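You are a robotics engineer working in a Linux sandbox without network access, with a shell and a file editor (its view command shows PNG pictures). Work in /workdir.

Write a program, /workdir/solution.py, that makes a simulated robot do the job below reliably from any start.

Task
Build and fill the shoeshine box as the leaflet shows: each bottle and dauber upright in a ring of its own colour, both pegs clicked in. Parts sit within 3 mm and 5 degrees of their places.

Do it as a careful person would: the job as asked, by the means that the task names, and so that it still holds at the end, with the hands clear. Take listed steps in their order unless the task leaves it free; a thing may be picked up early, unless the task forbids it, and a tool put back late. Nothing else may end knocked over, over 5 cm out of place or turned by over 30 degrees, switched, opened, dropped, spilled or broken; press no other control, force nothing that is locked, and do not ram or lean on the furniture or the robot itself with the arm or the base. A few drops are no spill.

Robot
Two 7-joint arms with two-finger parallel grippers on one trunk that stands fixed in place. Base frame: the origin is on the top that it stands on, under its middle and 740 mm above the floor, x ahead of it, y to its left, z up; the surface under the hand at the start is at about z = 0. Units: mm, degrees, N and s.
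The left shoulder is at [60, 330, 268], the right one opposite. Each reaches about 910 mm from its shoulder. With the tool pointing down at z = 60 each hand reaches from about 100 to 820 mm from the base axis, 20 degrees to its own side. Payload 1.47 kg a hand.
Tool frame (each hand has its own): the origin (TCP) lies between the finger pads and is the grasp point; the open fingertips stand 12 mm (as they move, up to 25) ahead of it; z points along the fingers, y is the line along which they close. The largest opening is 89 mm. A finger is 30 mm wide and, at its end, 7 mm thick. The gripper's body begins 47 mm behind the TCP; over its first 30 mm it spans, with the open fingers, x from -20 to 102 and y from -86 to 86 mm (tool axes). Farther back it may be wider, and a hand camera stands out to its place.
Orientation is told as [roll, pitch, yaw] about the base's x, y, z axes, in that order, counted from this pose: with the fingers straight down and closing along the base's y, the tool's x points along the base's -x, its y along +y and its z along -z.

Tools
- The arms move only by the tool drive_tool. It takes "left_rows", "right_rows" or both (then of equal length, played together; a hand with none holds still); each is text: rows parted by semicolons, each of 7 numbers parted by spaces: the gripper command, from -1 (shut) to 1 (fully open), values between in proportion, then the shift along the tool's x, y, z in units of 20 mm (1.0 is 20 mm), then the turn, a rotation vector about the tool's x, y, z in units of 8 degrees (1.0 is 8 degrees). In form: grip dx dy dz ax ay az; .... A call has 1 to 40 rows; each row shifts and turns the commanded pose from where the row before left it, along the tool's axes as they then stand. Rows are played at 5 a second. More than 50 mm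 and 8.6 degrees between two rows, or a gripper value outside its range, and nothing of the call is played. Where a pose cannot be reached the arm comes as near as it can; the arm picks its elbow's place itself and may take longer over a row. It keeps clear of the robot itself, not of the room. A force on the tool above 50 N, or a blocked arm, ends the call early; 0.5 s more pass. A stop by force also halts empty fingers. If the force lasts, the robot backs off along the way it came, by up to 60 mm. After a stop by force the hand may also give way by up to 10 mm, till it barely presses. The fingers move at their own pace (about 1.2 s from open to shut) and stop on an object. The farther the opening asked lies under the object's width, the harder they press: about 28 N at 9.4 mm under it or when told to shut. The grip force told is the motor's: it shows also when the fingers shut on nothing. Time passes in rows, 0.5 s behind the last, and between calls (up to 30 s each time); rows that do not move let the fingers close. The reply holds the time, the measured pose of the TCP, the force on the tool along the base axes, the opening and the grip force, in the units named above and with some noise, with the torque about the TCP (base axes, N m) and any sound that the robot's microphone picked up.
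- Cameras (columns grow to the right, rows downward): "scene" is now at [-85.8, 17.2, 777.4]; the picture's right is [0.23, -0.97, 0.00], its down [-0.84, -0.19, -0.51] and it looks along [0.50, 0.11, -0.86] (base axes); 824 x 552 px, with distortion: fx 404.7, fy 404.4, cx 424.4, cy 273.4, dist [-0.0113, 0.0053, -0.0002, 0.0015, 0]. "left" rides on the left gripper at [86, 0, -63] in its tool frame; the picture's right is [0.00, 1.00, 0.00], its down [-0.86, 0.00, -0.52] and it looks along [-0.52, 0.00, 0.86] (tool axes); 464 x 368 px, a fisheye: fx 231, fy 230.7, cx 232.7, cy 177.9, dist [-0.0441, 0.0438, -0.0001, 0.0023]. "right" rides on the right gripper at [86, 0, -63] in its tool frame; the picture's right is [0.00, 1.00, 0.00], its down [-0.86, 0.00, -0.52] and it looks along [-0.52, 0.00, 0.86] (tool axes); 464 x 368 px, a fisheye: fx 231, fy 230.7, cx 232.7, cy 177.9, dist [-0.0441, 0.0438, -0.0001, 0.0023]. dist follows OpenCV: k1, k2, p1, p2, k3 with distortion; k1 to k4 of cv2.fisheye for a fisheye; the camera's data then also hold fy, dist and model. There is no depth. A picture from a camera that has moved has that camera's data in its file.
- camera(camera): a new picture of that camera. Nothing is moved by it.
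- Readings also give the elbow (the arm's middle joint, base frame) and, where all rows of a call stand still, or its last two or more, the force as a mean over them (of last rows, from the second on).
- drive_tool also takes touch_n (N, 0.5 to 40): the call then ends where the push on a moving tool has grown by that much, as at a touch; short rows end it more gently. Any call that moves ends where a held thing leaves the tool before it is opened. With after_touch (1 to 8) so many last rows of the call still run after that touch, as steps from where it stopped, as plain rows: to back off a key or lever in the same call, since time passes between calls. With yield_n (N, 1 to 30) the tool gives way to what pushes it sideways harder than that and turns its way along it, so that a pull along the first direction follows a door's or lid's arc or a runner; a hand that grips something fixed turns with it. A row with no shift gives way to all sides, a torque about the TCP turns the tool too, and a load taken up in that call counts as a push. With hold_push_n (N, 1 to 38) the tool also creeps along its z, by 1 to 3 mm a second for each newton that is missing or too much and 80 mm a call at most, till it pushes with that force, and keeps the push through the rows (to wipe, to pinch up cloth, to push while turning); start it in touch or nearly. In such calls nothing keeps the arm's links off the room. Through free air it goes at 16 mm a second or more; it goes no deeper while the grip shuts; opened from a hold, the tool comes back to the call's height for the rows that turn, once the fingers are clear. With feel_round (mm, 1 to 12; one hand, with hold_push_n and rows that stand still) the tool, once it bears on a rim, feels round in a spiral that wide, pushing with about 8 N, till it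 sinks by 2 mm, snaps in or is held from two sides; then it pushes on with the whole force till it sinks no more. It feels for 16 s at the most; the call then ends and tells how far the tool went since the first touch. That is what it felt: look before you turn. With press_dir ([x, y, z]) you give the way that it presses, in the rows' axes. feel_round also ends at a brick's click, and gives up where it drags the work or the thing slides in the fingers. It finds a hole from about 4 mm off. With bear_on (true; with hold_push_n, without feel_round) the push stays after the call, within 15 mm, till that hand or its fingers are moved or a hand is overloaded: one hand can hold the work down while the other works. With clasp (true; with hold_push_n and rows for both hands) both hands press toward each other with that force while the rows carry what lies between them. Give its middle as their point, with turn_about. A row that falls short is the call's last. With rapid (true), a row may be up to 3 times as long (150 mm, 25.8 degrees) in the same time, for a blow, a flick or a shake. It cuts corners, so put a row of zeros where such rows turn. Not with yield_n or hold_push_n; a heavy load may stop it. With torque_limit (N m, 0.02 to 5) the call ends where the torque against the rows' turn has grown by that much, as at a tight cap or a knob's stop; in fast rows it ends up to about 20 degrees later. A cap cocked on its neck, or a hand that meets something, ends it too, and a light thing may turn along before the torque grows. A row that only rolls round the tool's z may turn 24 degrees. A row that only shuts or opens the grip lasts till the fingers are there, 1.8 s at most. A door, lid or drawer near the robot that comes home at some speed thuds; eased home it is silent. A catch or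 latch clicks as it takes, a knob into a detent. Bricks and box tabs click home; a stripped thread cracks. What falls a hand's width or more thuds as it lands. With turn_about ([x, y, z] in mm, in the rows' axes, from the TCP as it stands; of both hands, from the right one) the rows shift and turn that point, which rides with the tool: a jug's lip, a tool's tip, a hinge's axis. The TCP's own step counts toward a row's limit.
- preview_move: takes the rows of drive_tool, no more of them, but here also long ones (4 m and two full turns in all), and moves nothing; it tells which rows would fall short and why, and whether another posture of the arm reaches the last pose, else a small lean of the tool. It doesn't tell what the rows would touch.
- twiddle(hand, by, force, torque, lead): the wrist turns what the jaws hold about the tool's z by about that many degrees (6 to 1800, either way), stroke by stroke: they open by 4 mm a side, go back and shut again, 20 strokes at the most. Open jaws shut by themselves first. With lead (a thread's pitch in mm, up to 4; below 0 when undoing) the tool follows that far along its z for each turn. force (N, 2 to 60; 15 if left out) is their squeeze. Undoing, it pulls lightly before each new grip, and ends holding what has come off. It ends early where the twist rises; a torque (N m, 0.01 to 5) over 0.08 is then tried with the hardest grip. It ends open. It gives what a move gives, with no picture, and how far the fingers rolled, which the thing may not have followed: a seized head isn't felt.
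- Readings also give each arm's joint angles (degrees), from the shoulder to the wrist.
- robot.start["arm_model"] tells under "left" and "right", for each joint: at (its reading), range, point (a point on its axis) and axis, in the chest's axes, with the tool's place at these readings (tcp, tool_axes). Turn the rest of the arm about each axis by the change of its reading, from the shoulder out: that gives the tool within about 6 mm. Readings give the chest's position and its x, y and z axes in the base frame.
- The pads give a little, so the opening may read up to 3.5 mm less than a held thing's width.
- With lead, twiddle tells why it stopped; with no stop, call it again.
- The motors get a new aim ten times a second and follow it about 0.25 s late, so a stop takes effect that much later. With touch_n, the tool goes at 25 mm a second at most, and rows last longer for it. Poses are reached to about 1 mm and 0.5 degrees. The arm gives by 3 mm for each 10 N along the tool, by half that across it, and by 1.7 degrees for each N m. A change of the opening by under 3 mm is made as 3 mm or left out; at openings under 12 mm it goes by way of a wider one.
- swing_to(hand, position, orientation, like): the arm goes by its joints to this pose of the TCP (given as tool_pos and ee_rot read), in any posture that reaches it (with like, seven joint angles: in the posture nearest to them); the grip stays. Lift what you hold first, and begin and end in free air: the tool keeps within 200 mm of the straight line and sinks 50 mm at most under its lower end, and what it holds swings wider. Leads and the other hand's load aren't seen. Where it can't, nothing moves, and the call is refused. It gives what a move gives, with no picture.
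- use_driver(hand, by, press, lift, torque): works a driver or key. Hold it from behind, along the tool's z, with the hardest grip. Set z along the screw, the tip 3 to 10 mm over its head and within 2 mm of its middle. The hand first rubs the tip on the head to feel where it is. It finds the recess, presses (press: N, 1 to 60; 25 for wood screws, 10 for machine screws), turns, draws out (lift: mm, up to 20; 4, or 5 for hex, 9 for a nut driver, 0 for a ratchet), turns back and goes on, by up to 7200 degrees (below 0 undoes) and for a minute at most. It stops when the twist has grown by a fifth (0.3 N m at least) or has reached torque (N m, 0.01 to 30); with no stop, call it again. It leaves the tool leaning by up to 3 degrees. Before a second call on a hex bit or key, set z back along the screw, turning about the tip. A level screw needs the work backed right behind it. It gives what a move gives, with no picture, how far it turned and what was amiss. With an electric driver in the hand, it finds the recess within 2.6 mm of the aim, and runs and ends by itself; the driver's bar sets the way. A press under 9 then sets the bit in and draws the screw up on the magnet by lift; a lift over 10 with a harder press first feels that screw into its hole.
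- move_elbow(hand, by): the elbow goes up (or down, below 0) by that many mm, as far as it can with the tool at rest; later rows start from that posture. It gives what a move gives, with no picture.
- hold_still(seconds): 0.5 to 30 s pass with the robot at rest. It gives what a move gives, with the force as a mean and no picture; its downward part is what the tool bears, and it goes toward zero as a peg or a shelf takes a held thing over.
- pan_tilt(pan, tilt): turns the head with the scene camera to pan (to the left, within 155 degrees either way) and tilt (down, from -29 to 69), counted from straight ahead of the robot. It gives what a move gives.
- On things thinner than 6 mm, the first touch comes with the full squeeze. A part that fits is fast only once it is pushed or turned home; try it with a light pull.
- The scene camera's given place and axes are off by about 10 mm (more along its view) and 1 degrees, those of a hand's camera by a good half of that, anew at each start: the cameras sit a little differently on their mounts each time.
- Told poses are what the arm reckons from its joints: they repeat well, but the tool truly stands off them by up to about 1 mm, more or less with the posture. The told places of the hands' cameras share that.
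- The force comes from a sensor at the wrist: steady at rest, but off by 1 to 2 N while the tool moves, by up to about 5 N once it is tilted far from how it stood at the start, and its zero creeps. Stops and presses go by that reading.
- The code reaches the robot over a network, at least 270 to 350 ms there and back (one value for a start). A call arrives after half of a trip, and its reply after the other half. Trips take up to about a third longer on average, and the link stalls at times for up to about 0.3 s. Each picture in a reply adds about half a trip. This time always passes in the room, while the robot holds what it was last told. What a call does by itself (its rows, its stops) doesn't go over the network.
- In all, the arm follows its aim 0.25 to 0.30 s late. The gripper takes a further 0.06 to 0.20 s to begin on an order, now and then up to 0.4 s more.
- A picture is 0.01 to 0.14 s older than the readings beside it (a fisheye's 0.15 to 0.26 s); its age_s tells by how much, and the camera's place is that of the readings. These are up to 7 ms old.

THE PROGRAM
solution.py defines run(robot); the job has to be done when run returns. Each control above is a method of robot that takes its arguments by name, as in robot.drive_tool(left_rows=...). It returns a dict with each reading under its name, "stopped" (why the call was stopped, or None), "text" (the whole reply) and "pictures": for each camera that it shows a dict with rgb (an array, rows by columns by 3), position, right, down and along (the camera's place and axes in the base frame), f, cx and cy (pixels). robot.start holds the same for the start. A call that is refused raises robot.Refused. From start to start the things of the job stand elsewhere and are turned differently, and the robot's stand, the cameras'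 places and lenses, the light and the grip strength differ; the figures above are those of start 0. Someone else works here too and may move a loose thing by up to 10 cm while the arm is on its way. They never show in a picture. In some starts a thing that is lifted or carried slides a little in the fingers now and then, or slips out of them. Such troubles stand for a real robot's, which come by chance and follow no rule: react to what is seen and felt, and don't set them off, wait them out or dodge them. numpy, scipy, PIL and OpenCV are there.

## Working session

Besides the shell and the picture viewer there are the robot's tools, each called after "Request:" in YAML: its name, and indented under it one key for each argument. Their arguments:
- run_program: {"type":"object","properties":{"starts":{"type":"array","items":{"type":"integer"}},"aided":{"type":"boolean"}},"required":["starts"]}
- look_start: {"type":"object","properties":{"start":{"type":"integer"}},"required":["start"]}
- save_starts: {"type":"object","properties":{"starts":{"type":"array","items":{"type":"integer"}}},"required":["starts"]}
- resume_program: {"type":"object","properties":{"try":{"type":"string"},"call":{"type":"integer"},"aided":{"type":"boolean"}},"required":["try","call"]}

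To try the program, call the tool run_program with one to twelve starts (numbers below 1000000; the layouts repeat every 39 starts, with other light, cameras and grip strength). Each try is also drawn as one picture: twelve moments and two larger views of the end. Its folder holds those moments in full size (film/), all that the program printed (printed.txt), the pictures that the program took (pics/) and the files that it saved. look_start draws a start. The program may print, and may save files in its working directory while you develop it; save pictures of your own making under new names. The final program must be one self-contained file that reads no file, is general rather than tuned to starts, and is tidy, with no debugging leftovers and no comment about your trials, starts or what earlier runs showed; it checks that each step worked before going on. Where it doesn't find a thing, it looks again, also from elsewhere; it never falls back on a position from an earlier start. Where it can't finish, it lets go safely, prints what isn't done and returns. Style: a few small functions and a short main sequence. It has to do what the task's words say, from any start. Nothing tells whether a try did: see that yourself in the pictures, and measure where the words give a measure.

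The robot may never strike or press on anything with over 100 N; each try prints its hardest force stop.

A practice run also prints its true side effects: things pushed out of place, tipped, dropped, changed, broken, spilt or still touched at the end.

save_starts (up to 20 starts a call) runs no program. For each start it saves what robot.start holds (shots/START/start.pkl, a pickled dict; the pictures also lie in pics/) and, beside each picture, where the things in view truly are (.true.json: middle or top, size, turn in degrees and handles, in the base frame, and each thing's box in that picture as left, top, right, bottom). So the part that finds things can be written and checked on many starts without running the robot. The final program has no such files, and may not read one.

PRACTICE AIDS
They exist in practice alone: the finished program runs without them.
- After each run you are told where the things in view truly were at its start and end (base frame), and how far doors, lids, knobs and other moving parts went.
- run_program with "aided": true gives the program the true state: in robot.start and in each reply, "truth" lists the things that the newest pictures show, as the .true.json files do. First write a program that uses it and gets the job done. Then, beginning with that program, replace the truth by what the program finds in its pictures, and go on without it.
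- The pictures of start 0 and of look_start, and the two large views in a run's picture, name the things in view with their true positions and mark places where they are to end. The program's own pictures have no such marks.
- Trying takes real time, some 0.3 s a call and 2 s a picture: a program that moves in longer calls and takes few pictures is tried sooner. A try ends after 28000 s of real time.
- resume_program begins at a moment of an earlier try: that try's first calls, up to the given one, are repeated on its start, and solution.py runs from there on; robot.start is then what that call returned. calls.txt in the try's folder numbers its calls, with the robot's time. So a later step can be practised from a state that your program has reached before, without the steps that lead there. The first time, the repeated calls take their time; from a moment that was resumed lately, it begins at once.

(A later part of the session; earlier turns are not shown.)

```bash
cd /workdir; timeout 560 python3 dev/f7.py '033_start54/search[2-4][0-9][0148]_*' '033_start50/search303*' '033_start73/search264*' '033_start71/search155_pl*' '033_start60/search456*' 2>&1 | cut -d'|' -f1
```

```text
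033s54/201_blackbottle n3 [ 0.45 0.44 0. -2.71 290.63 145.86 45.44] d2 
033s54/260_blackbottle n12 [ 0.52 0.09 0. -16.45 -19.97 -337.15 54.1 ] d403 
033s54/284_blackbottle n2 [ 0.64 0.27 0. -22.67 17.66 -322.26 56.17] d363 
033s54/351_blackbottle n12 [ 0.43 0.08 0. -26.3 -317.36 -84.21 71.04] d651 
033s54/374_blackbottle n12 [ 0.41 0.08 0. -8.16 -342.67 -87.74 53.3 ] d676 
033s54/398_blackbottle n12 [ 0.42 0.07 0. -6.82 -343.44 -88.11 52.55] d677 
033s54/428_redbottle n3 [ 0.47 0.64 0. -2.62 406.39 224.91 45.27] d2 
033s50/303_bluedauber n3 [ 0.53 0.32 0. -1.5 240.89 561.18 13.29] d2 
033s73/264_blackbottle n3 [ 0.5 0.44 0. -2.58 62.22 185.11 45.7 ] d2 
033s71/155_plate n3 [ 0.73 0.51 0. -0.67 436.24 173.4 17.2 ] d2 
033s60/456_bar n3 [ 0.77 0.83 0. 0.04 292.92 -339.07 19.51] d1 
```

```bash
cd /workdir && wc -l src/*.py && cat src/a_geo.py src/b_shapes.py
```

```text
   50 src/a_geo.py
  157 src/b_shapes.py
  281 src/c_see.py
  172 src/d_arm.py
   68 src/e_plan.py
  409 src/f_job.py
 1137 total
"""Build and fill the shoeshine box with two arms. Lengths are in mm, angles in degrees."""
from collections import namedtuple
from functools import cache
from itertools import product

import cv2
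import numpy as np
from numpy.linalg import inv, norm
from scipy import ndimage
from scipy.spatial import ConvexHull, distance
from scipy.spatial.transform import Rotation


# ---------------------------------------------------------------- geometry

def pose(x=0, y=0, z=0, yaw=0, pitch=0, roll=0):
    T = np.eye(4)
    T[:3, :3] = Rotation.from_euler('xyz', [roll, pitch, yaw], degrees=True).as_matrix()
    T[:3, 3] = x, y, z
    return T


def screw(step):
    """The pose that shifts by step[:3] and turns by the rotation vector step[3:]."""
    T = np.eye(4)
    T[:3, :3], T[:3, 3] = cv2.Rodrigues(np.radians(step[3:]))[0], step[:3]
    return T


def between(A, B):
    """The step, in A's axes, that leads from pose A to pose B."""
    T = inv(A) @ B
    return np.r_[T[:3, 3], Rotation.from_matrix(T[:3, :3]).as_rotvec(degrees=True)]


def placed(T, points):
    return np.asarray(points) @ T[:3, :3].T + T[:3, 3]


def yaw_of(T):
    return np.degrees(np.arctan2(T[1, 0], T[0, 0]))


def wrapped(angle):
    return (angle + 180) % 360 - 180


def downward(x, y, z, yaw=0, lean=0):
    """A tool pose with the fingers down, the camera towards yaw and the hand leaning that way."""
    return pose(x, y, z, yaw, lean, 180)


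# ---------------------------------------------------------------- shapes

def prism(outline, axis, low, high):
    return np.array([np.insert(np.array(outline, float), axis, v, 1) for v in (low, high)])


def box(x0, x1, y0, y1, z0, z1):
    return prism([(x0, y0), (x1, y0), (x1, y1), (x0, y1)], 2, z0, z1)


def mirrored(prisms, axis):
    return prisms + [p * np.where(np.arange(3) == axis, -1, 1) for p in prisms]


def circle(x, y, z, radius, count):
    a = np.arange(count) * 2 * np.pi / count
    return np.c_[x + radius * np.cos(a), y + radius * np.sin(a), z + 0 * a]


def along(a, b, step=3):
    """Points on the line from a to b, each with the line's direction."""
    a, b = np.array([a, b], float)
    count = max(1, int(norm(b - a) / step))
    return np.c_[a + np.outer((np.arange(count) + .5) / count, b - a), np.tile((b - a) / norm(b - a), (count, 1))]


class Shape:
    """Convex prisms, a turned profile of (radius, height) about an upright axis, and drawn marks."""

    def __init__(self, prisms=(), profile=(), axis=(0, 0), circles=(), lines=()):
        self.axis, self.circles = np.r_[axis, 0], circles
        self.bands = [(a, b) for a, b in zip(profile, profile[1:]) if b[1] > a[1]]
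        self.solids = list(prisms) + [np.array([circle(*axis, z, r, 16) for r, z in band]) for band in self.bands]
        self.planes = np.array([np.resize(np.unique(ConvexHull(np.vstack(s)).equations.round(5), axis=0),
                                          (18 if profile else 8, 4)) for s in self.solids])
        edges = [along(*ends) for p in prisms for i in range(p.shape[1])
                 for ends in (p[0, [i - 1, i]], p[1, [i - 1, i]], p[:, i])]
        marks = [along(*ends) for ends in lines]
        for x, y, z, r in list(circles) + [(*axis, z, r) for r, z in profile]:
            rim = circle(x, y, z, r, max(16, int(2 * r)))
            marks.append(np.c_[rim, np.cross([0, 0, 1], rim - [x, y, z]) / r])
        self.lines = np.vstack([e[self.creased(e)] for e in edges] + marks)
        self.radius, self.height = norm(self.lines[:, :2], axis=1).max(), self.lines[:, 2].max()

    def depth(self, points):
        """How far the points lie outside each face of each solid."""
        return np.tensordot(points, self.planes[..., :3], (-1, 2)) + self.planes[..., 3]

    def contains(self, points, margin=0):
        inside = (self.depth(points) <= -margin).all(-1).any(-1)
        for x, y, _, radius in self.circles:
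            inside &= np.hypot(points[..., 0] - x, points[..., 1] - y) > radius + margin
        return inside

    def creased(self, edge):
        """Which points of an edge lie neither inside the shape nor on a flat face of it."""
        side = np.cross(edge[0, 3:], [.31, .53, .79])
        probes = circle(0, 0, 0, .2 / norm(side), 36) @ [side, np.cross(edge[0, 3:], side), side]
        count = (self.depth(edge[:, None, :3] + probes) < 0).all(3).any(2).sum(1)
        return (abs(count - 18) > 2) & (count < 35)

    def hides(self, points, eye):
        a, b = self.depth(points) + .25, self.depth(eye) + .25
        t = a / (a - b + 1e-9)
        enter, leave = np.where(a > 0, np.where(b > 0, 2, t), 0), np.where(b > 0, t, 1)
        return (enter.max(2) < leave.min(2)).any(1)

    def edges(self, eye):
        """Points and directions of the edges and outlines that are seen from the eye."""
        found = [self.lines]
        x, y, z = eye - self.axis
        for (r0, z0), (r1, z1) in self.bands:
            spread = np.arccos(np.clip((r0 + (r1 - r0) * (z - z0) / (z1 - z0)) / np.hypot(x, y), -1, 1))
            for a in np.arctan2(y, x) + np.array([spread, -spread]):
                found.append(along(*[self.axis + [r * np.cos(a), r * np.sin(a), h] for r, h in ((r0, z0), (r1, z1))], 2))
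        found = np.vstack(found)
        return found[~self.hides(found[:, :3], eye)]


def apart(shape, A, B):
    """The most that a point of the shape moves between two poses."""
    return norm(placed(A - B, shape.lines[:, :3]), axis=1).max()


def frame_shape():
    wall = prism([(-80, 0), (80, 0), (80, 65), (43, 136), (-43, 136), (-80, 65)], 0, 126, 142)
    horn = prism([(20.6, 136), (43, 136), (35.7, 150), (20.6, 150)], 0, 126, 142)
    ribs = [box(116, 126, 72.8, 78.8, 12, 62), box(116, 126, 57.2, 63.2, 12, 62)]
    end = [wall, box(116, 126, -57.2, 57.2, 12, 37.5)] + mirrored([horn] + ribs, 1)
    return Shape(mirrored(end, 0) + [box(-126, 126, -80, 80, 0, 12)], circles=[(x, 0, 136, 4.3) for x in (-134, 134)])


def rest_shape():
    outline = [(-104.1, -1.7, .3), (-101.5, -11, 10.4), (-96, -18.1, 17.9), (-89, -22.9, 22.8), (-80, -26.1, 26.3),
               (-65, -26.3, 27.3), (-45, -24.1, 28), (-25, -21.6, 28.8), (-10, -22.1, 29.7), (5, -25.9, 31.9),
               (20, -30.2, 33.9), (35, -33.8, 34.3), (50, -35, 32.6), (65, -36, 29.8), (78, -35.2, 24.6),
               (90, -29.9, 15.9), (99, -22, 6.3), (104.1, -11, -3.7)]
    sole = [prism([(a[0], a[1]), (b[0], b[1]), (b[0], b[2]), (a[0], a[2])], 2, 0, 16.3)
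            for a, b in zip(outline, outline[1:])]
    slot = box(-25.55, 25.55, -7.7, 7.7, 0, 16.3)[1]
    return Shape(sole + [box(-47.8, -36.3, -20.2, 20.2, 16.3, 27.3)], lines=[slot[[i - 1, i]] for i in range(4)])


RING_X = (-87, -29, 29, 87)
RING_Y = {'bottle': 27, 'dauber': -35}
SHAPES = {
    'frame': frame_shape(),
    'board': Shape([box(-125.5, 125.5, -4, 4, 0, 50)]),
    'plate': Shape([box(-125, 125, -55.25, 55.25, 0, 8)], [(6, 8), (6, 15), (7.8, 15), (7.8, 32)], (0, -7),
                   [(x, RING_Y[kind], 8, r) for x in RING_X for kind, r in (('bottle', 24.85), ('dauber', 18.7))]),
    'bottle': Shape(profile=[(17.8, 1), (17.8, 16.8), (17.8, 41.6), (17.8, 56), (14.85, 63.3), (14.85, 87)]),
    'dauber': Shape(profile=[(9.6, 0), (9.6, 15.7), (11.8, 15.7), (11.8, 42), (7.2, 55), (8.6, 58), (8.6, 84), (6.1, 86)]),
    'bar': Shape([box(-148, 148, -20, 20, 9.5, 23.5), box(-24.7, 24.7, -6.8, 6.8, 23.5, 38)]
                 + mirrored([box(109, 125, -19, 19, 0, 9.5)], 0), circles=[(x, 0, 23.5, 4.3) for x in (-134, 134)]),
    'peg': Shape(profile=[(3.85, 0), (3.85, 28.5), (8.9, 28.5), (8.9, 39), (7, 41)]),
    'rest': rest_shape(),
    'rack': Shape([box(-92, 92, -20, 20, -6, 0)] + mirrored([box(-92, 92, 4.5, 20, 0, 14)], 1)),
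    'block': Shape([box(-45, 45, -23, 23, 0, 32)], circles=[(x, 0, 32, 4.3) for x in (-23, 23)]),
    'hand': Shape([box(-60, 105, -66, 66, -260, -47), box(-15, 15, -50, 50, -47, 25)]),
    'leaflet': Shape([prism([(-75, 6), (75, 266), (77, 265), (-63, 5)], 1, -210, 210)]),
}


def balls(x0, x1, y0, y1, z0, z1, radius):
    """Balls (x, y, z, radius) that fill a box."""
    rows = [np.linspace(a + radius, b - radius, int(np.ceil((b - a - 2 * radius) / radius / 1.5)) + 1)
            for a, b in ((x0, x1), (y0, y1), (z0, z1))]
    return np.array(list(product(*rows, [radius])))


def moved(T, spheres):
    return np.c_[placed(T, spheres[:, :3]), spheres[:, 3]]


def tip_ahead(opening):
    return np.interp(opening, [20, 40, 64, 89], [25, 24.5, 21, 12])


@cache
def hand_balls(opening):
    w, tip = opening / 2, tip_ahead(opening)
    finger = np.vstack([balls(-15, 15, w, w + 8, tip - 42, tip, 4), balls(-15, 15, w, w + 22, tip - 58, tip - 38, 8),
                        balls(-10, 10, w + 4, w + 41, -85, tip - 50, 10)])
    return np.vstack([finger, finger * [1, -1, 1, 1], balls(-22, 33, -50, 50, -85, -47, 12),
                      balls(-39, 39, -52, 52, -260, -70, 39), balls(-59, -31, -22, 22, -126, -78, 12),
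                      balls(72, 104, -22, 22, -104, -61, 12), balls(40, 80, -15, 15, -130, -95, 15)])


def rod(a, b, radius):
    return np.array([[*p, radius] for p in np.linspace(a, b, int(norm(np.subtract(b, a)) / radius * 1.5) + 2)])


MAST = np.vstack([rod((0, 0, 0), (0, 0, 10), 50), balls(-110, 60, -28, 28, 40, 104, 14), rod((-10, 0, 90), (-70, 0, 750), 22)])

COLUMNS = np.vstack([rod((60, y, 0), (60, y, 300), 56) for y in (330, -330)])
```

```bash
cd /workdir && cat src/c_see.py src/d_arm.py
```

```text
# ---------------------------------------------------------------- seeing

CAMERA = pose(86.25, 0, -63, pitch=-31.17) @ pose(yaw=90)


class Thing:
    def __init__(self, kind, T, colour=None):
        self.kind, self.pose, self.colour, self.shape = kind, T, colour, SHAPES[kind]
        self.hinge = np.eye(4)

    def __str__(self):
        return f'{self.colour} {self.kind}' if self.colour else self.kind

    def middle(self):
        return placed(self.pose, [0, 0, self.shape.height / 2])

    def level(self):
        """Count the thing's steps from its middle, along the axes of the table."""
        self.hinge = inv(self.pose) @ pose(*self.middle())
        return self

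    def hides(self, points, eye):
        back = inv(self.pose)
        return self.shape.hides(placed(back, points), placed(back, eye))


class Picture:
    """A hand camera's picture. Its mount is the correction that leads from the told place to the true one."""

    def __init__(self, data, mount):
        self.data, self.mount, self.rgb = data, mount, data['rgb']
        self.told = pose(*data['position'])
        self.told[:3, :3] = Rotation.from_matrix(np.c_[data['right'], data['down'], data['along']]).as_matrix()
        self.light = (self.rgb.astype(np.float32) / 255) ** 1.3

    @property
    def pose(self):
        return self.told @ self.mount

    def project(self, points):
        d = self.data
        x, y, z = np.moveaxis(placed(inv(self.pose), points), -1, 0)
        r = np.hypot(x, y) + 1e-9
        angle = np.minimum(np.arctan2(r, z), 1.5)
        scale = angle * np.polyval(np.r_[d['dist'][::-1], 1], angle ** 2) / r
        return np.stack([d['cx'] + d['f'] * x * scale, d['cy'] + d['fy'] * y * scale], -1)

    def frame(self, opening):
        """Mark where the picture shows neither the hand nor the dark rim of the lens."""
        self.open = np.zeros(self.rgb.shape[:2], np.uint8)
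        cv2.circle(self.open, (int(self.data['cx']), int(self.data['cy'])), 236, 1, -1)
        self.open[:4] = self.open[-4:] = self.open[:, :4] = self.open[:, -4:] = 0
        return self.leave_out(moved(self.told @ inv(CAMERA), hand_balls(opening)))

    def leave_out(self, spheres):
        local = placed(inv(self.pose), spheres[:, :3])
        ahead = local[:, 2] > spheres[:, 3] + 12
        size = 1.1 * self.data['f'] * np.arcsin(spheres[ahead, 3] / norm(local[ahead], axis=1)) + 3
        for (u, v), r in zip(self.project(spheres[ahead, :3]), size):
            cv2.circle(self.open, (int(u), int(v)), int(r), 0, -1)
        return self

    def balance(self):
        """Tints (red over green, green over blue, brightness) as they differ from the grey of the table."""
        self.leave_out(np.vstack([MAST, COLUMNS]))
        table = self.project(np.array(list(product(range(0, 700, 8), range(-600, 600, 8), [0]))))
        red, green, blue = np.log(cv2.GaussianBlur(self.rgb, (0, 0), .6).astype(np.float32) + 8).transpose(2, 0, 1)
        self.tints = np.dstack([red - green, green - blue, np.maximum(np.maximum(red, green), blue)])
        seen, grey = sample(self.tints, table[sample(self.open, table) > 0]), np.zeros(3)
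        for _ in range(3):
            off = norm((seen - grey)[:, :2], axis=1)
            grey = np.median(seen[off <= np.quantile(off, .35)], axis=0)
        self.tints -= np.float32(grey)
        self.likes = {}
        return self

    def like(self, material):
        """How much each pixel looks like this material."""
        if material not in self.likes:
            middle, spread = np.float32(MATERIALS[material])
            self.likes[material] = 1 / (1 + (((self.tints - middle) ** 2) @ spread ** -2) ** 3)
        return self.likes[material]

    def beside(self, things):
        """Where the picture shows none of these things."""
        free = self.open.copy()
        for thing in things:
            for solid in thing.shape.solids:
                corners = placed(thing.pose, np.vstack(solid))
                hull = cv2.convexHull(self.project(np.vstack(corners + corners[:, None]) / 2).round().astype(np.int32))
                cv2.fillConvexPoly(free, hull, 0)
                cv2.polylines(free, [hull], True, 0, 2)
        return free

    def match(self, thing, others, reach):
        """For points on the thing's edges: how their pixel moves with them, the gap to an edge, and its strength."""
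        eye = self.pose[:3, 3]
        edges = thing.shape.edges(placed(inv(thing.pose), eye))
        points, ways = placed(thing.pose, edges[:, :3]), edges[:, 3:] @ thing.pose[:3, :3].T
        pixels = self.project(points)
        seen = sample(self.open, pixels) > 0
        for other in others:
            if other is not thing:
                seen[seen] = ~other.hides(points[seen], eye)
        points, ways, pixels = points[seen], ways[seen], pixels[seen]
        slope = self.project(points[:, None] + np.eye(3)) - pixels[:, None]
        way = np.einsum('ni,nij->nj', ways, slope)
        way /= norm(way, axis=1, keepdims=True) + 1e-9
        across = way[:, ::-1] * [-1, 1]
        aside, ahead = [abs(a @ pixels.T - (a * pixels).sum(1, keepdims=True)) for a in (across, way)]
        lone = ~((aside > .5) & (aside < 3) & (ahead < 2.2)).any(1) | (reach > 3)
        gap, strength = self.nearest_edge(pixels[lone], way[lone], across[lone], reach)
        return points[lone], np.einsum('nij,nj->ni', slope[lone], across[lone]), gap, strength

    def nearest_edge(self, pixels, way, across, reach):
        steps = np.arange(-reach - 2, reach + 2.1, .5)
        line = pixels[:, None] + steps[:, None] * across[:, None]
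        light = sum(sample(self.light, line + k * way[:, None], cv2.INTER_CUBIC) for k in (-1.2, 0, 1.2)) / 3
        light = light * 200 / (abs(light).mean((1, 2), keepdims=True) + 1e-3) ** .23
        rise = norm(light[:, 4:] + light[:, 3:-1] - light[:, 1:-3] - light[:, :-4], axis=2) / 5
        steps, rows, expected = steps[3:-3], np.arange(len(pixels)), np.zeros(len(pixels))
        if reach > 4:
            shifts = np.array([s for s in product(steps[::2], repeat=2) if norm(s) <= steps[-1]])
            votes = np.minimum(rise, 20)[rows, np.rint(2 * (shifts @ across.T - steps[0])).astype(int) + 1].sum(1)
            expected = across @ shifts[np.argmax(votes * (1 - .1 * norm(shifts, axis=1) / reach))]
        peaks = (rise[:, 1:-1] >= rise[:, :-2]) & (rise[:, 1:-1] > rise[:, 2:])
        worth = peaks * np.sqrt(rise[:, 1:-1]) * np.exp(-((steps - expected[:, None]) / min(reach, 4)) ** 2)
        best = worth.argmax(1)
        a, b, c = rise[rows, best], rise[rows, best + 1], rise[rows, best + 2]
        gap = steps[best] + np.clip(.25 * (a - c) / (a - 2 * b + c - 1e-9), -.5, .5)
        return gap, np.clip((b - 4) / 10, 0, 1) * peaks[rows, best]


def sample(image, pixels, method=cv2.INTER_NEAREST):
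    if not pixels.size:
        return np.zeros(pixels.shape[:-1] + image.shape[2:])
    values = cv2.remap(image, pixels.reshape(len(pixels), -1, 2).astype(np.float32), None, method)
    return values.reshape(pixels.shape[:-1] + image.shape[2:])


def levers(T, points, pulls):
    """How the pulls at these points grow with a step of the body at pose T."""
    pulls = pulls @ T[:3, :3]
    return np.c_[pulls, np.radians(np.cross(placed(inv(T), points), pulls))]


def fit(slacks, pictures, others=(), reaches=(10, 4, 2, 2), mount_slack=(0,) * 6):
    """Move the things, each within its slack, till their edges lie on those in the pictures.

    Gives for each thing the share of its edges that were found there.
    """
    things = list(slacks)
    firmness = 1 / (np.concatenate([*slacks.values(), mount_slack]) + 1e-3) ** 2
    gone = np.zeros(len(firmness))
    for reach in reaches:
        blocks = []
        for picture, (k, thing) in product(pictures, enumerate(things)):
            points, pulls, gap, strength = picture.match(thing, {*things, *others}, reach)
            block = np.zeros((len(gap), len(gone)))
            block[:, 6 * k:6 * k + 6] = levers(thing.pose @ thing.hinge, points, pulls)
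            block[:, -6:] = -levers(picture.pose, points, pulls)
            blocks.append((block, gap, strength, np.full(len(gap), k)))
        slope, gap, strength, owner = map(np.concatenate, zip(*blocks))
        step = np.zeros(len(gone))
        for width in reach * np.array([1, .5, .25, .2, .2]):
            weighted = slope.T * strength / (1 + ((slope @ step - gap) / width) ** 2)
            step = np.linalg.solve(weighted @ slope + np.diag(firmness), weighted @ gap - firmness * gone)
        gone += step
        for thing, own in zip(things, step.reshape(-1, 6)):
            thing.pose = thing.pose @ thing.hinge @ screw(own) @ inv(thing.hinge)
        pictures[0].mount[:] = pictures[0].mount @ screw(step[-6:])
    found = (strength > .2) & (abs(slope @ step - gap) < 1)
    return [found[owner == k].sum() / max((owner == k).sum(), 25) for k in range(len(things))]


# ---------------------------------------------------------------- finding

MATERIALS = {  # the middle and the spread of their tints
    'oak': ((.31, .35, 0), (.13, .16, 1)), 'walnut': ((.33, .24, -.3), (.14, .17, 1)),
    'pine': ((.17, .33, .15), (.11, .15, .7)), 'brass': ((.25, .85, 0), (.22, .36, 1)),
    'paper': ((.05, .08, .5), (.12, .14, .33)), 'black': ((.02, 0, -1.2), (.13, .13, .9)),
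    'brown': ((.37, .22, -.4), (.16, .17, .9)), 'red': ((.95, .03, 0), (.42, .17, 1)),
    'blue': ((-.24, -.48, -.2), (.25, .28, 1)),
}
STANDING = {  # materials, or None for the thing's own colour, and the heights where they show
    'frame': (('walnut', 11), ('walnut', 125)), 'plate': (('pine', 7),), 'rest': (('walnut', 15), ('brass', 26)),
    'bar': (('oak', 23),), 'board': (('oak', 49),), 'block': (('pine', 31),), 'leaflet': (('paper', 8),),
    'bottle': ((None, 86), (None, 55)), 'dauber': ((None, 78), ('pine', 34)), 'peg': (('brass', 36),),
}
LYING = {  # the same for fallen things, and from where to where along the thing
    'bottle': ((None, 18, 42, 87), ('paper', 18, 17, 42), (None, 18, 0, 17)), 'peg': (('brass', 7),),
    'dauber': ((None, 12, 55, 86), ('pine', 12, 16, 55), ('black', 12, 0, 16)), 'board': (('oak', 7),),
}
FALLEN = {'bottle': pose(-44, 0, 17.8, pitch=90), 'dauber': pose(-43, 0, 11.8, pitch=90),
          'peg': pose(-20, 0, 3.8, pitch=80), 'board': pose(0, 25, 4, roll=90)}
COLOURS = ('black', 'brown', 'red', 'blue')
ROUND = ('bottle', 'dauber', 'peg')
YAWS = {'plate': range(0, 360, 4), 'rest': range(0, 360, 4), 'frame': range(0, 180, 3), 'bar': range(0, 180, 3),
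        'board': range(0, 180, 2), 'block': range(0, 180, 10), 'leaflet': range(-30, 31, 2)}
TABLE = (-40, 800, -800, 800)
CELL = 2.5


def layer(pictures, masks, material, z, area):
    """From above: how much the pictures agree that this material is at height z."""
    size = [int((area[k + 1] - area[k]) / CELL / 4) for k in (0, 2)]
    x, y = np.meshgrid(*[area[2 * k] + (np.arange(size[k]) * 4 + 1.5) * CELL for k in (0, 1)])
    total, views = 0, .4
    for picture, mask in zip(pictures, masks):
        pixels = cv2.resize(picture.project(np.dstack([x, y, z + 0 * x])), None, fx=4, fy=4)
        total, views = total + sample(mask * picture.like(material), pixels, cv2.INTER_LINEAR), views + sample(mask, pixels)
    return np.float32(total / views)


def stencil(shape, rest, z, low=0, high=999):
    """From above: weights for the resting shape's section at height z, and against a band around it."""
    reach = int(norm(placed(rest, shape.lines[:, :3])[:, :2], axis=1).max() / CELL) + 6
    x, y = np.meshgrid(*[np.arange(-reach, reach + 1) * CELL] * 2)
    own = placed(inv(rest), np.dstack([x, y, z + 0 * x]))
    inside = shape.contains(own) & (own[..., 2] > low) & (own[..., 2] < high)
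    band = ndimage.binary_dilation(inside, iterations=5) & ~ndimage.binary_dilation(inside)
    return np.float32(inside / inside.sum() - band / band.sum())


def spot(thing, pictures, known, area=TABLE, foot=0, fallen=False):
    """Put the thing where the pictures look most like it, apart from the known things. Gives the likeness."""
    rest, looks = (FALLEN[thing.kind], LYING[thing.kind]) if fallen else (pose(), STANDING[thing.kind])
    masks, best = [p.beside(known) for p in pictures], -1
    pairs = [(layer(pictures, masks, material or thing.colour, foot + where[0], area), stencil(thing.shape, rest, *where))
             for material, *where in looks]
    for yaw in YAWS.get(thing.kind, range(0, 360, 10) if fallen else [0]):
        turn = cv2.getRotationMatrix2D((len(pairs[0][1]) // 2,) * 2, -yaw, 1)
        score = np.mean([cv2.filter2D(seen, -1, cv2.warpAffine(weights, turn, weights.shape), borderType=cv2.BORDER_CONSTANT)
                         for seen, weights in pairs], axis=0)
        _, top, _, (u, v) = cv2.minMaxLoc(score)
        if top > best:
            best, thing.pose = top, pose(area[0] + u * CELL, area[2] + v * CELL, foot, yaw) @ rest
    return best


def find(thing, pictures, known):
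    """Find a thing that stands on the table, or a board in its rack."""
    spot(thing, pictures, known, foot=6 * (thing.kind == 'board'))
    fit({thing.level(): (10, 10, 0, 0, 0, 0 if thing.kind in ROUND else 5)}, pictures, known, (5, 3, 2))


def cover(thing, pictures):
    """How much more the pictures show the thing's materials within its outline than just outside."""
    inside, outside = [0], [0]
    for picture in pictures:
        like = np.max([picture.like(m or thing.colour) for m, *_ in STANDING[thing.kind] + LYING.get(thing.kind, ())], axis=0)
        own = picture.open - picture.beside([thing])
        inside.append(like[own > 0])
        outside.append(like[cv2.dilate(own, np.ones((7, 7))) * picture.open > own])
    return np.hstack(inside).mean() - np.hstack(outside).mean()


def around(points, margin):
    return np.c_[np.min(points, 0) - margin, np.max(points, 0) + margin][:2].ravel()


def search(thing, pictures, known, hunches, area):
    """Find a thing that may stand, lie or lean on something. Gives the share of its edges that are seen."""
    guesses, middle, results = list(hunches), pose(z=thing.shape.height / 2), []
    for foot, fallen in product((0, 12, 46), {False, thing.kind in FALLEN}):
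        spot(thing, pictures, [t for t in known if not foot or t.kind not in ('frame', 'plate', 'rack')], area, foot, fallen)
        guesses.append(thing.pose)
    for T, (pitch, roll) in product(guesses, [(0, 0), (0, 180), (0, 25), (0, -25), (20, 0), (-20, 0)]):
        thing.pose = T @ middle @ pose(pitch=pitch, roll=roll) @ inv(middle)
        share = fit({thing.level(): (10, 10, 10, 15, 15, 10)}, pictures, known, (10, 6, 4, 4))[0]
        points = placed(thing.pose, thing.shape.lines[:, :3])
        share -= 3 * sum(t.shape.contains(placed(inv(t.pose), points), 2.5).mean() for t in known)
        sunk = max(0, -points[:, 2].min())
        results.append((share + 2 * cover(thing, pictures) - sunk / 25, share, pose(z=sunk) @ thing.pose))
    _, share, T = max(results, key=lambda r: r[0])
    thing.pose = T @ pose(yaw=np.degrees(np.arctan2(T[2, 1], T[2, 0])) * (thing.kind in ROUND))
    if thing.kind == 'board' and T[2, 2] < 0:
        thing.pose = T @ middle @ pose(roll=180) @ inv(middle)
    return share


# ---------------------------------------------------------------- arms

CRUISE = 290
OUT_OF_REACH = 'out of reach'


class Arm:
    def __init__(self, robot, name, side):
        self.robot, self.name, self.side, self.model = robot, name, side, robot.start['arm_model'][name]
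        self.chest = pose(*robot.start['chest position'])
        self.shoulder = placed(self.chest, self.model['point'][0])
        self.mount, self.bias, self.opening, self.barred = np.eye(4), np.zeros(3), 89, []
        self.held = self.pinch = None
        self.read(robot.start)

    def read(self, reply):
        own = {key[len(self.name) + 1:]: value for key, value in reply.items() if key.startswith(self.name)}
        self.tool = pose(*(own['tool_pos'] + self.bias), *own['ee_rot'][::-1]) @ pose(pitch=180)
        self.joints, self.force = np.array(own['joint angles']), np.array(own['wrist_force'])
        self.width, self.reply = own['grip_width'], reply
        return reply['stopped']

    def chain(self, joints):
        """The tool's pose, and a point and the axis of each joint, at these angles."""
        T, points, axes = self.chest, [], []
        for point, axis, turn in zip(self.model['point'], np.array(self.model['axis']), joints - self.model['at']):
            points.append(placed(T, point))
            axes.append(T[:3, :3] @ axis)
            T = T @ screw(np.r_[point, axis * turn]) @ screw(np.r_[np.negative(point), 0, 0, 0])
        return T @ np.r_[np.c_[np.transpose(self.model['tool_axes']), self.model['tcp']], [[0, 0, 0, 1]]], points, axes

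    def own(self, x, y, z, yaw, lean):
        """A pose that is given for the left arm, on this arm's side."""
        return downward(x, self.side * y, z, self.side * yaw, lean)

    def bearing(self, T):
        x, y, _ = T[:3, 3] - self.shoulder
        return np.degrees(np.arctan2(y, x))

    def twist(self, T):
        return wrapped(yaw_of(T) - self.bearing(T))

    def posture(self, T):
        """Joint angles that give this pose with the elbow straight above."""
        joints = np.array([-self.side * self.bearing(T), -10, 0, 120, 0, 70, self.side * self.twist(T)])
        free = [0, 1, 3, 4, 5, 6]
        for _ in range(30):
            tool, points, axes = self.chain(joints)
            miss = np.r_[T[:3, 3] - tool[:3, 3], 3.5 * tool[:3, :3] @ between(tool, T)[3:]]
            if norm(miss) < .1:
                break
            slope = np.c_[np.radians(np.cross(axes, tool[:3, 3] - points)), 3.5 * np.array(axes)].T[:, free]
            step = np.linalg.solve(slope.T @ slope + .03 * np.eye(6), slope.T @ miss)
            joints[free] += step * min(1, 20 / abs(step).max())
        return joints

    def call(self, control, **arguments):
        """Gives why the call was stopped or refused, if it was."""
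        try:
            return self.read(control(**arguments))
        except self.robot.Refused:
            return OUT_OF_REACH

    def swing(self, T):
        turn = Rotation.from_matrix((T @ pose(pitch=180))[:3, :3]).as_euler('xyz', degrees=True)
        return self.call(self.robot.swing_to, hand=self.name, position=(T[:3, 3] - self.bias).tolist(),
                         orientation=turn.tolist(), like=self.posture(T).tolist())

    def rows(self, route, pace):
        steps = []
        for way in map(between, (self.tool, *route), route):
            count = int(max(norm(way[:3]) / pace, norm(way[3:]) / min(pace, 7))) + 1
            steps += [between(screw(way * k / count), screw(way * (k + 1) / count)) for k in range(count)]
        rows = [' '.join(f'{v:.5f}' for v in (self.opening / 44.5 - 1, *step[:3] / 20, *step[3:] / 8)) for step in steps]
        return [{self.name + '_rows': '; '.join(rows[k:k + 40])} for k in range(0, len(rows), 40)]

    def move(self, *route, pace=45, **options):
        """Go straight through these poses, by pace mm a row."""
        for rows in self.rows(route, pace):
            if stopped := self.call(self.robot.drive_tool, **rows, **options):
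                return stopped

    def lower(self, T, force, pace=3):
        """Go gently towards a pose till something resists. Gives how far above it the tool has stopped."""
        self.move(T, pace=pace, touch_n=force)
        return self.tool[2, 3] - T[2, 3]

    def wipe(self, *route, force=4, **options):
        """Go slowly through these poses, pushing down all the way and sinking in where it can."""
        return self.move(*route, pace=.6, hold_push_n=force, press_dir=(-self.tool[2, :3]).tolist(), **options)

    def fingers(self, opening):
        self.opening = opening
        return self.move(self.tool)

    def holds(self):
        return self.opening == 0 and self.width > 4

    def grip(self):
        return Grip(inv(self.held), self.pinch)

    def rise(self):
        return self.move(above(self.tool)) if self.tool[2, 3] < CRUISE - 10 else None

    def hub(self, T, bearings=(-50, 45), least=290):
        """The pose like T from which the arm can swing clear of the mast, its own column and the leaflet."""
        bearing = self.bearing(T)
        safe = self.side * np.clip(self.side * bearing, *bearings)
        reach = np.clip(norm(T[:2, 3] - self.shoulder[:2]), least, 420)
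        hub = pose(*self.shoulder[:2], CRUISE + 15, safe) @ pose(reach, yaw=-bearing)
        hub[:3, :3] = hub[:3, :3] @ T[:3, :3]
        return hub

    def travel(self, *route):
        """Go high over the table to a place above this route, if the hand can follow it from there."""
        T, stopped = route[-1], self.rise()
        if not stopped and norm((self.hub(self.tool) - self.tool)[:2, 3]) > 30:
            stopped = self.move(self.hub(self.tool))
        stopped = stopped or self.swing(self.hub(T))
        if not stopped and abs(self.bearing(self.tool) - self.bearing(T)) > 8:
            stopped = self.swing(self.hub(T, (-120, 120), 220))
        if stopped == OUT_OF_REACH or not stopped and not self.reaches(above(route[0]), *route):
            self.barred.append(T)
            return OUT_OF_REACH
        return stopped or self.move(above(route[0]))

    def reaches(self, *route):
        return 'every row is in reach' in self.robot.preview_move(**self.rows(route, 45)[0])

    def span(self, T):
        """How far the wrist is from the shoulder."""
        arm = placed(T, [0, 0, -247]) - self.shoulder
        return np.hypot(arm @ T[:3, 2], norm(np.cross(arm, T[:3, 2])) - 76)

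    def ease(self, T, opening, things):
        """The room in mm that the hand has at T, less something for a cramped or stretched arm."""
        spheres = moved(T, hand_balls(opening))
        lowest = (spheres[:, 2] - spheres[:, 3]).min()
        if lowest < -1 or T[2, 2] > -.4:
            return -99
        near, far, twist = self.span(T), self.span(above(T)), abs(self.twist(T))
        knuckles = placed(T, [[0, 25, -40], [0, -25, -40]])[:, :2]
        own, other = distance.cdist(self.shoulder[:2] * [[1, 1], [1, -1]], knuckles).min(1)
        barred = any(abs(between(T, B)).max() < 10 for B in self.barred)
        if barred or near < 100 or far > 630 or twist > 160 or own < 116 or other < 170:
            return -99
        strain = np.maximum([150 - near, far - 590, twist - 135, 4 * (140 - own), 220 - other], 0).sum()
        return min(clearance(spheres, things), 4 * (lowest + 1)) - strain / 12

    def look(self):
        picture = Picture(self.robot.camera(camera=self.name)['pictures'][self.name], self.mount)
        tool = picture.told @ inv(CAMERA)
        self.bias, self.tool = self.bias + tool[:3, 3] - self.tool[:3, 3], tool
        return picture.frame(round(self.width))


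def above(T):
    return pose(z=max(CRUISE - T[2, 3], 0)) @ T


def clearance(spheres, things, most=12):
    centres, radii = spheres[:, :3], spheres[:, 3]
    gaps = [distance.cdist(centres, MAST[:, :3]) - MAST[:, 3] - 10, distance.cdist(centres[:, :2], COLUMNS[[0, -1], :2]) - 66]
    least = min(most, (np.hstack(gaps).min(1) - radii).min())
    for thing in things:
        local = placed(inv(thing.pose), centres)
        near = (norm(local[:, :2], axis=1) - radii < thing.shape.radius + most) & (local[:, 2] - radii < thing.shape.height + most)
        if near.any():
            least = min(least, (thing.shape.depth(local[near]).max(2).min(1) - radii[near]).min())
    return least
```

```bash
cd /workdir && cat src/e_plan.py; cat dev/run.py; cat dev/s.sh dev/l.sh dev/sub.py
```

```text
# ---------------------------------------------------------------- planning

PINCH = {  # where the fingers take each kind of standing thing, and its width there
    'board': ((0, 0, 33), 8), 'plate': ((0, -7, 17), 15.6), 'bottle': ((0, 0, 74), 29.7), 'dauber': ((0, 0, 70), 17.2),
    'bar': ((0, 0, 32.5), 13.6), 'peg': ((0, 0, 40.5), 17.8), 'rest': ((-20, 3.9, 12), 57),
}
WAISTS = {  # the same for fallen things (x is up, z runs along them), and how far the fingers reach below that place
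    'bottle': [(pose(z=36), 35.6, 10), (pose(z=36), 35.6, 4)], 'dauber': [(pose(z=29), 23.6, 9)],
    'peg': [(pose(z=34), 17.8, 7), (pose(z=12), 7.7, 3.5)], 'board': [(pose(x, 0, 25, 90, 0, 90), 50, 2.5) for x in (80, -80)],
}
WIDE, NARROW = 16, 8
Grip = namedtuple('Grip', 'tool width cost', defaults=[0])  # the tool's pose in the thing's own axes
Plan = namedtuple('Plan', 'worth arm thing grip')


def turns(kind):
    """The turns after which a thing looks the same."""
    return [pose(yaw=a) for a in range(0, 360, 15 if kind in ROUND else 180 if kind in ('board', 'bar') else 360)]


def top_grips(kind):
    (x, y, z), width = PINCH[kind]
    yaws = {'plate': range(0, 360, 15), 'rest': (0, 180)}.get(kind, [0])
    shifts = range(-90, 91, 30) if kind == 'board' else [0]
    leans = range(-45, 46, 15) if kind in RING_Y else range(-30, 31, 15)
    for yaw, shift, lean in product(yaws, shifts, leans):
        slant = np.sin(np.radians(lean))
        on_pad = pose((12 if kind in RING_Y else -16) * slant, 0, 10 - 6 * abs(slant) - tip_ahead(width))
        cost = abs(lean) / 10 + abs(shift) / 20 + (kind == 'plate') * abs(yaw % 180 - 90) / 30
        yield Grip(downward(x + shift, y, z, yaw, lean) @ on_pad, width, cost)


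def side_grips(kind):
    for (waist, width, dip), lean, yaw in product(WAISTS.get(kind, []), (0, 30, -30, 45, -45), (0, 180)):
        tips = waist @ pose(-dip, pitch=90 - lean) @ downward(15 * np.sign(lean), 0, 0, yaw)
        yield Grip(tips @ pose(z=-tip_ahead(width)), width, abs(lean) / 15 - dip / 3)


def easiest(arm, kind, poses, grip, spare, things):
    """How easy this grip is at best, at which of these poses of the thing, and after which of its turns."""
    options = [(arm.ease(T @ turn @ grip.tool, round(grip.width + spare), things), T, turn)
               for T in poses for turn in turns(kind)]
    return max(options, key=lambda o: o[0] - abs(arm.twist(o[1] @ o[2] @ grip.tool)) / 400, default=(-99, None, None))


def plan(arms, thing, grips, goals, things):
    """The best arm and grip to bring a thing to one of these poses."""
    others, best = [t for t in things if t is not thing], Plan(-99, None, thing, None)
    for grip, arm in product(sorted(grips, key=lambda g: g.cost), arms):
        if best.worth > 13 - grip.cost:
            break
        taking, T, turn = easiest(arm, thing.kind, [thing.pose], grip, WIDE, others)
        setting = easiest(arm, thing.kind, goals, grip, NARROW, others)[0] if taking > 0 else 0
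        worth = min(taking, setting) + max(taking, setting) / 6 - grip.cost - norm(T[:2, 3] - arm.shoulder[:2]) / 1000
        if setting > 0 and worth > best.worth:
            best = Plan(worth, arm, thing, grip._replace(tool=turn @ grip.tool))
    return best


def free_spots(thing, others, rest, yaws):
    """The poses on the table between the arms that leave the most room around the thing."""
    outline = thing.shape.lines[::len(thing.shape.lines) // 30, :4] * [1, 1, 1, 0]
    spots = [pose(x, y, yaw=yaw) @ rest for x, y, yaw in product(range(170, 480, 30), range(-240, 241, 30), yaws)]
    rooms = np.array([clearance(moved(T, outline), others, 80) for T in spots])
    order = np.argsort([abs(T[1, 3]) / 20 for T in spots] - rooms)
    return [spots[k] for k in order if rooms[k] > 5][:12]
exec(open('/workdir/dev/lib.py').read())
import traceback
LOG=open('log.txt','w'); N=[0]; TRUTH={}; TIME={}; SEEN={}; JOB=[None]; T0=time.time()
def log(*a): print(*a,file=LOG,flush=True)
def f1(v): return '['+' '.join('%.1f'%x for x in np.ravel(v))+']'
class Spy:
    def __init__(s,r): s.r=r; s.start=r.start; s.Refused=r.Refused
    def __getattr__(s,k):
        def call(**kw):
            N[0]+=1
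            t0=time.time()
            try: r=getattr(s.r,k)(**kw); TIME[k]=TIME.get(k,0)+np.array([1,time.time()-t0])
            except s.r.Refused as e: log(N[0],k,'REFUSED',e); raise
            if r.get('truth'): TRUTH['t']=r['truth']; changes(r['truth'])
            h='left' if 'left_rows' in kw or kw.get('hand')=='left' else 'right'
            opt={a:b for a,b in kw.items() if not a.endswith('rows') and a!='press_dir'}
            if 'feel_round' in kw: log('  ',N[0],{a:b for a,b in r.items() if not a.startswith(('left','right','chest','head','text','pict','truth'))})
            snd={a:b for a,b in r.items() if a=='heard'}
            if k=='drive_tool' and (opt or r['stopped']) or snd: log('  ',N[0],h[0],opt,f1(r[h+'_tool_pos']),'F',f1(r[h+'_wrist_force']),'M',r[h+'_moment'],'w',r[h+'_grip_width'],snd or '',(r['stopped'] or '')[:160])
            elif r.get('stopped'): log('  ',N[0],k,r['stopped'])
            elif k=='preview_move' and 'every row is in reach' not in r: log('  ',N[0],r['text'][:300])
            return r
        return call
ALL=[]
def changes(ts):
    for t in ts:
        if t['name'] not in KIND or any(o['name']==t['name'] and norm(np.subtract(o['centre'],t['centre']))<15 for o in ALL): continue
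        if t['foot_top_z'][0]<9:
            if JOB[0] and len(ALL)>15: log(N[0],'NEWPLACE',t['name'],t['centre'],t['foot_top_z'],t['yaw'],'tools',*[f1(a.tool[:3,3]) for a in JOB[0].arms])
            ALL.append(t)
def true_err(t):
    c=[o for o in TRUTH.get('t',[]) if KIND.get(o['name'])==t.kind]
    if not c: return ''
    o=min(c,key=lambda o:norm(o['centre']-t.middle())); e=t.middle()-o['centre']
    return ' err%s'%f1(e)+(' tilt%.0f/%.0f'%(np.degrees(np.arccos(np.clip(t.pose[2,2],-1,1))),o['tilt']) if t.kind in ROUND or o['tilt']>3 else ' %.1f'%((yaw_of(t.pose)-o['yaw']+90)%180-90))
QUIET=[0]
_fit=fit
def fit(slacks,pictures,others=(),*a,**k):
    before={t:t.pose for t in slacks}; r=_fit(slacks,pictures,others,*a,**k)
    if len(pictures)<5 and not QUIET[0]:
        log('  ',N[0],'fit%d'%len(pictures),' | '.join('%s %s q%.2f%s'%(t,f1(between(before[t]@t.hinge,t.pose@t.hinge)),q,true_err(t)) for t,q in zip(slacks,r)))
        p=pictures[-1]; old=SEEN.setdefault(N[0],[p.open,{}]); old[1].update({t:(before[t],slacks[t]) for t in slacks if t not in old[1]})
        pickle.dump((p.data,p.mount,old[0],[(t.kind,t.colour,old[1].get(t,[t.pose])[0],t.pose,t.hinge,old[1].get(t,[0,None])[1]) for t in {*old[1],*others}]),open('fit%03d.pkl'%N[0],'wb'))
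    return r
_search=search
def search(thing,pictures,known,hunches,*a):
    QUIET[0]=1; t0=time.time(); r=_search(thing,pictures,known,hunches,*a); QUIET[0]=0
    log(N[0],'search%d'%len(pictures),thing,'q%.2f'%r,f1(thing.middle()),true_err(thing),'%.0fs'%(time.time()-t0))
    pickle.dump(([(p.data,p.mount) for p in pictures],(thing.kind,thing.colour,thing.pose),[(t.kind,t.colour,t.pose) for t in known],hunches,a,TRUTH.get('t')),open('search%03d_%s.pkl'%(N[0],str(thing).replace(' ','')),'wb'))
    return r
def dump(s): pickle.dump(([(t.kind,t.colour,t.pose,t.hinge) for t in s.built],[(t.kind,t.colour,t.pose,t.hinge) for t in s.about],[(t.kind,t.colour,t.pose,t.hinge) for t in s.loose],[{k:v for k,v in vars(a).items() if k in('mount','bias','opening','model','held','pinch')} for a in s.arms],s.loose.index(s.last) if s.last in s.loose else None),open('state%03d.pkl'%N[0],'wb'))
def traced(name):
    f=getattr(Job,name)
    def g(s,*a,**k):
        JOB[0]=s
        def show(x):
            if isinstance(x,Grip):
                T=a[1].pose@x.tool; return '%s twist%.0f lean%.0f w%.0f'%(f1(T[:3,3]),a[0].twist(T),np.degrees(np.arcsin(-T[2,0])),x.width)
            return x.name if isinstance(x,Arm) else x
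        log(N[0],name,*[show(x) for x in a if not isinstance(x,list)])
        try: return f(s,*a,**k)
        except Failed as e: log(N[0],name,'FAILED',e); raise
        finally:
            dump(s)
            if name=='survey': log('mounts',*[f1(between(np.eye(4),a.mount)) for a in s.arms])
    setattr(Job,name,g)
for _n in('survey','take','put','set_down','hand_over','review'): traced(_n)
DROPS=[]
_put=Job.put
def put(s,arm,thing):
    if thing.kind in DROPS:
        DROPS.remove(thing.kind); check(arm.rise())
        if thing.kind=='board':
            G=s.lying_spots(thing)[0]; T=downward(*G[:2,3],150,yaw_of(G)+180*(abs(wrapped(yaw_of(G)-arm.bearing(G)))>90))@pose(roll=25); check(arm.travel(T) or arm.move(T))
        else: arm.move(pose(z=-140)@arm.tool@pose(roll=25))
        arm.fingers(89); arm.robot.hold_still(seconds=1.5); arm.fingers(0); log(N[0],'DROPPED',thing); raise Failed('dropped on purpose')
    return _put(s,arm,thing)
Job.put=put
_fi=Arm.fingers
def fingers(s,w):
    r=_fi(s,w); log('  ',N[0],'fingers',w,'->',s.width,r or ''); return r
Arm.fingers=fingers
_in=Job.insert
def insert(s,arm,thing,base,seat,turn,legs):
    r=_in(s,arm,thing,base,seat,turn,legs); log(N[0],'insert',r,f1(between(base.pose@seat@turn,arm.tool@arm.held))); return r
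Job.insert=insert
_lo=Arm.lower
def lower(s,T,*a):
    r=_lo(s,T,*a); log('  ',N[0],'lower %.1f'%r); return r
Arm.lower=lower
_run=run; REVIEWS=3
def run(robot):
    try: _run(Spy(robot))
    finally: log('END',N[0],'real %.0f'%(time.time()-T0),TIME)
def resumed(robot,name,n):
    b,a,l,arms,*last=pickle.load(open('/workdir/runs/%s/state%03d.pkl'%(name,n),'rb')); spy=Spy(robot); N[0]=n
    spy.start=dict(robot.start,arm_model={'left':arms[0]['model'],'right':arms[1]['model']}); job=Job(spy); JOB[0]=job
    def mk(k,c,T,h): t=Thing(k,T,c); t.hinge=h; return t
    job.built,job.about,job.loose=[[mk(*x) for x in g] for g in(b,a,l)]
    for arm,d in zip(job.arms,arms): vars(arm).update(d); arm.read(spy.start)
    if last and last[0] is not None: job.last=job.loose[last[0]]
    return job
def truth_of(kind,near):
    return min([o for o in TRUTH['t'] if KIND.get(o['name'])==kind],key=lambda o:norm(np.subtract(o['centre'],near[:3,3])))
def bench(robot,name,n,count,size=(1.5,1.5,.5),seed=0,job=None):
    job=job or resumed(robot,name,n); arm=[a for a in job.arms if a.holds()][0]; thing=job.last; rng=np.random.default_rng(seed); w=Job.watch; res=[]
    def watch(s,arm,thing,base,pictures):
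        w(s,arm,thing,base,pictures)
        if len(pictures)==2:
            e=rng.choice([-1,1],3)*size*rng.uniform(.5,1,3); F=s.part('frame').pose; F=pose(*arm.tool[:2,3],0,yaw_of(F)); s.shift_box(F@pose(e[0],e[1],yaw=e[2])@inv(F)); log(N[0],'INJECT',f1(e))
    Job.watch=watch
    for k in range(count):
        n0=N[0]; ok=job.insert(arm,thing,*job.approach(arm,thing)); res.append((bool(ok),n0)); arm.move(pose(z=55)@arm.tool,pace=8)
    Job.watch=w; print(thing,res); return job,arm,thing
#!/bin/bash
# s.sh RUN : compact summary per try
for d in /workdir/runs/$1*; do echo "== $(basename $d) $(tail -1 $d/log.txt | cut -c1-20)"; awk '/^[0-9]+ (take|set_down|hand_over|review)/&&!/FAILED/{ if($2=="take") printf "%s%s:%s%s",sep,$1,substr($3,1,1),($5~/^\[/?substr($4,1,3):substr($4,1,3)"-"substr($5,1,1)); else printf " %s:%s",$1,toupper($2); sep=" "} /^[0-9]+ insert/{if($3!="True")printf "!"} /FAILED|REFUSED|heard.: .[^s]|left the|leaves|DROPPED|^[0-9]+ search|force on the tool (is|rose|went)/{printf "\n   %s\n",substr($0,1,170)} END{print ""}' $d/log.txt | grep -v '^ *$'; done
#!/bin/bash
# l.sh RUN FROM TO
d=/workdir/runs/$1; [ -d $d ] || d=$(ls -d /workdir/runs/$1* | head -1)
awk -v a=${2:-0} -v b=${3:-99999} '$1+0>=a&&$1+0<=b' $d/log.txt | sed -E -e "s/stopped in row ([0-9]*) \([a-z]* hand\): the force on the tool changed.*/TOUCH\1/" -e "s/-?\b0\.0\b/0/g; s/ +/ /g; s/\{'touch_n': /t/; s/\}//" | cut -c1-${W:-200}
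def sub(f,*pairs):
    f='/workdir/'+f; s=open(f).read()
    for a,b in zip(pairs[::2],pairs[1::2]):
        assert s.count(a)==1,(f,a,s.count(a)); s=s.replace(a,b)
    open(f,'w').write(s)
```

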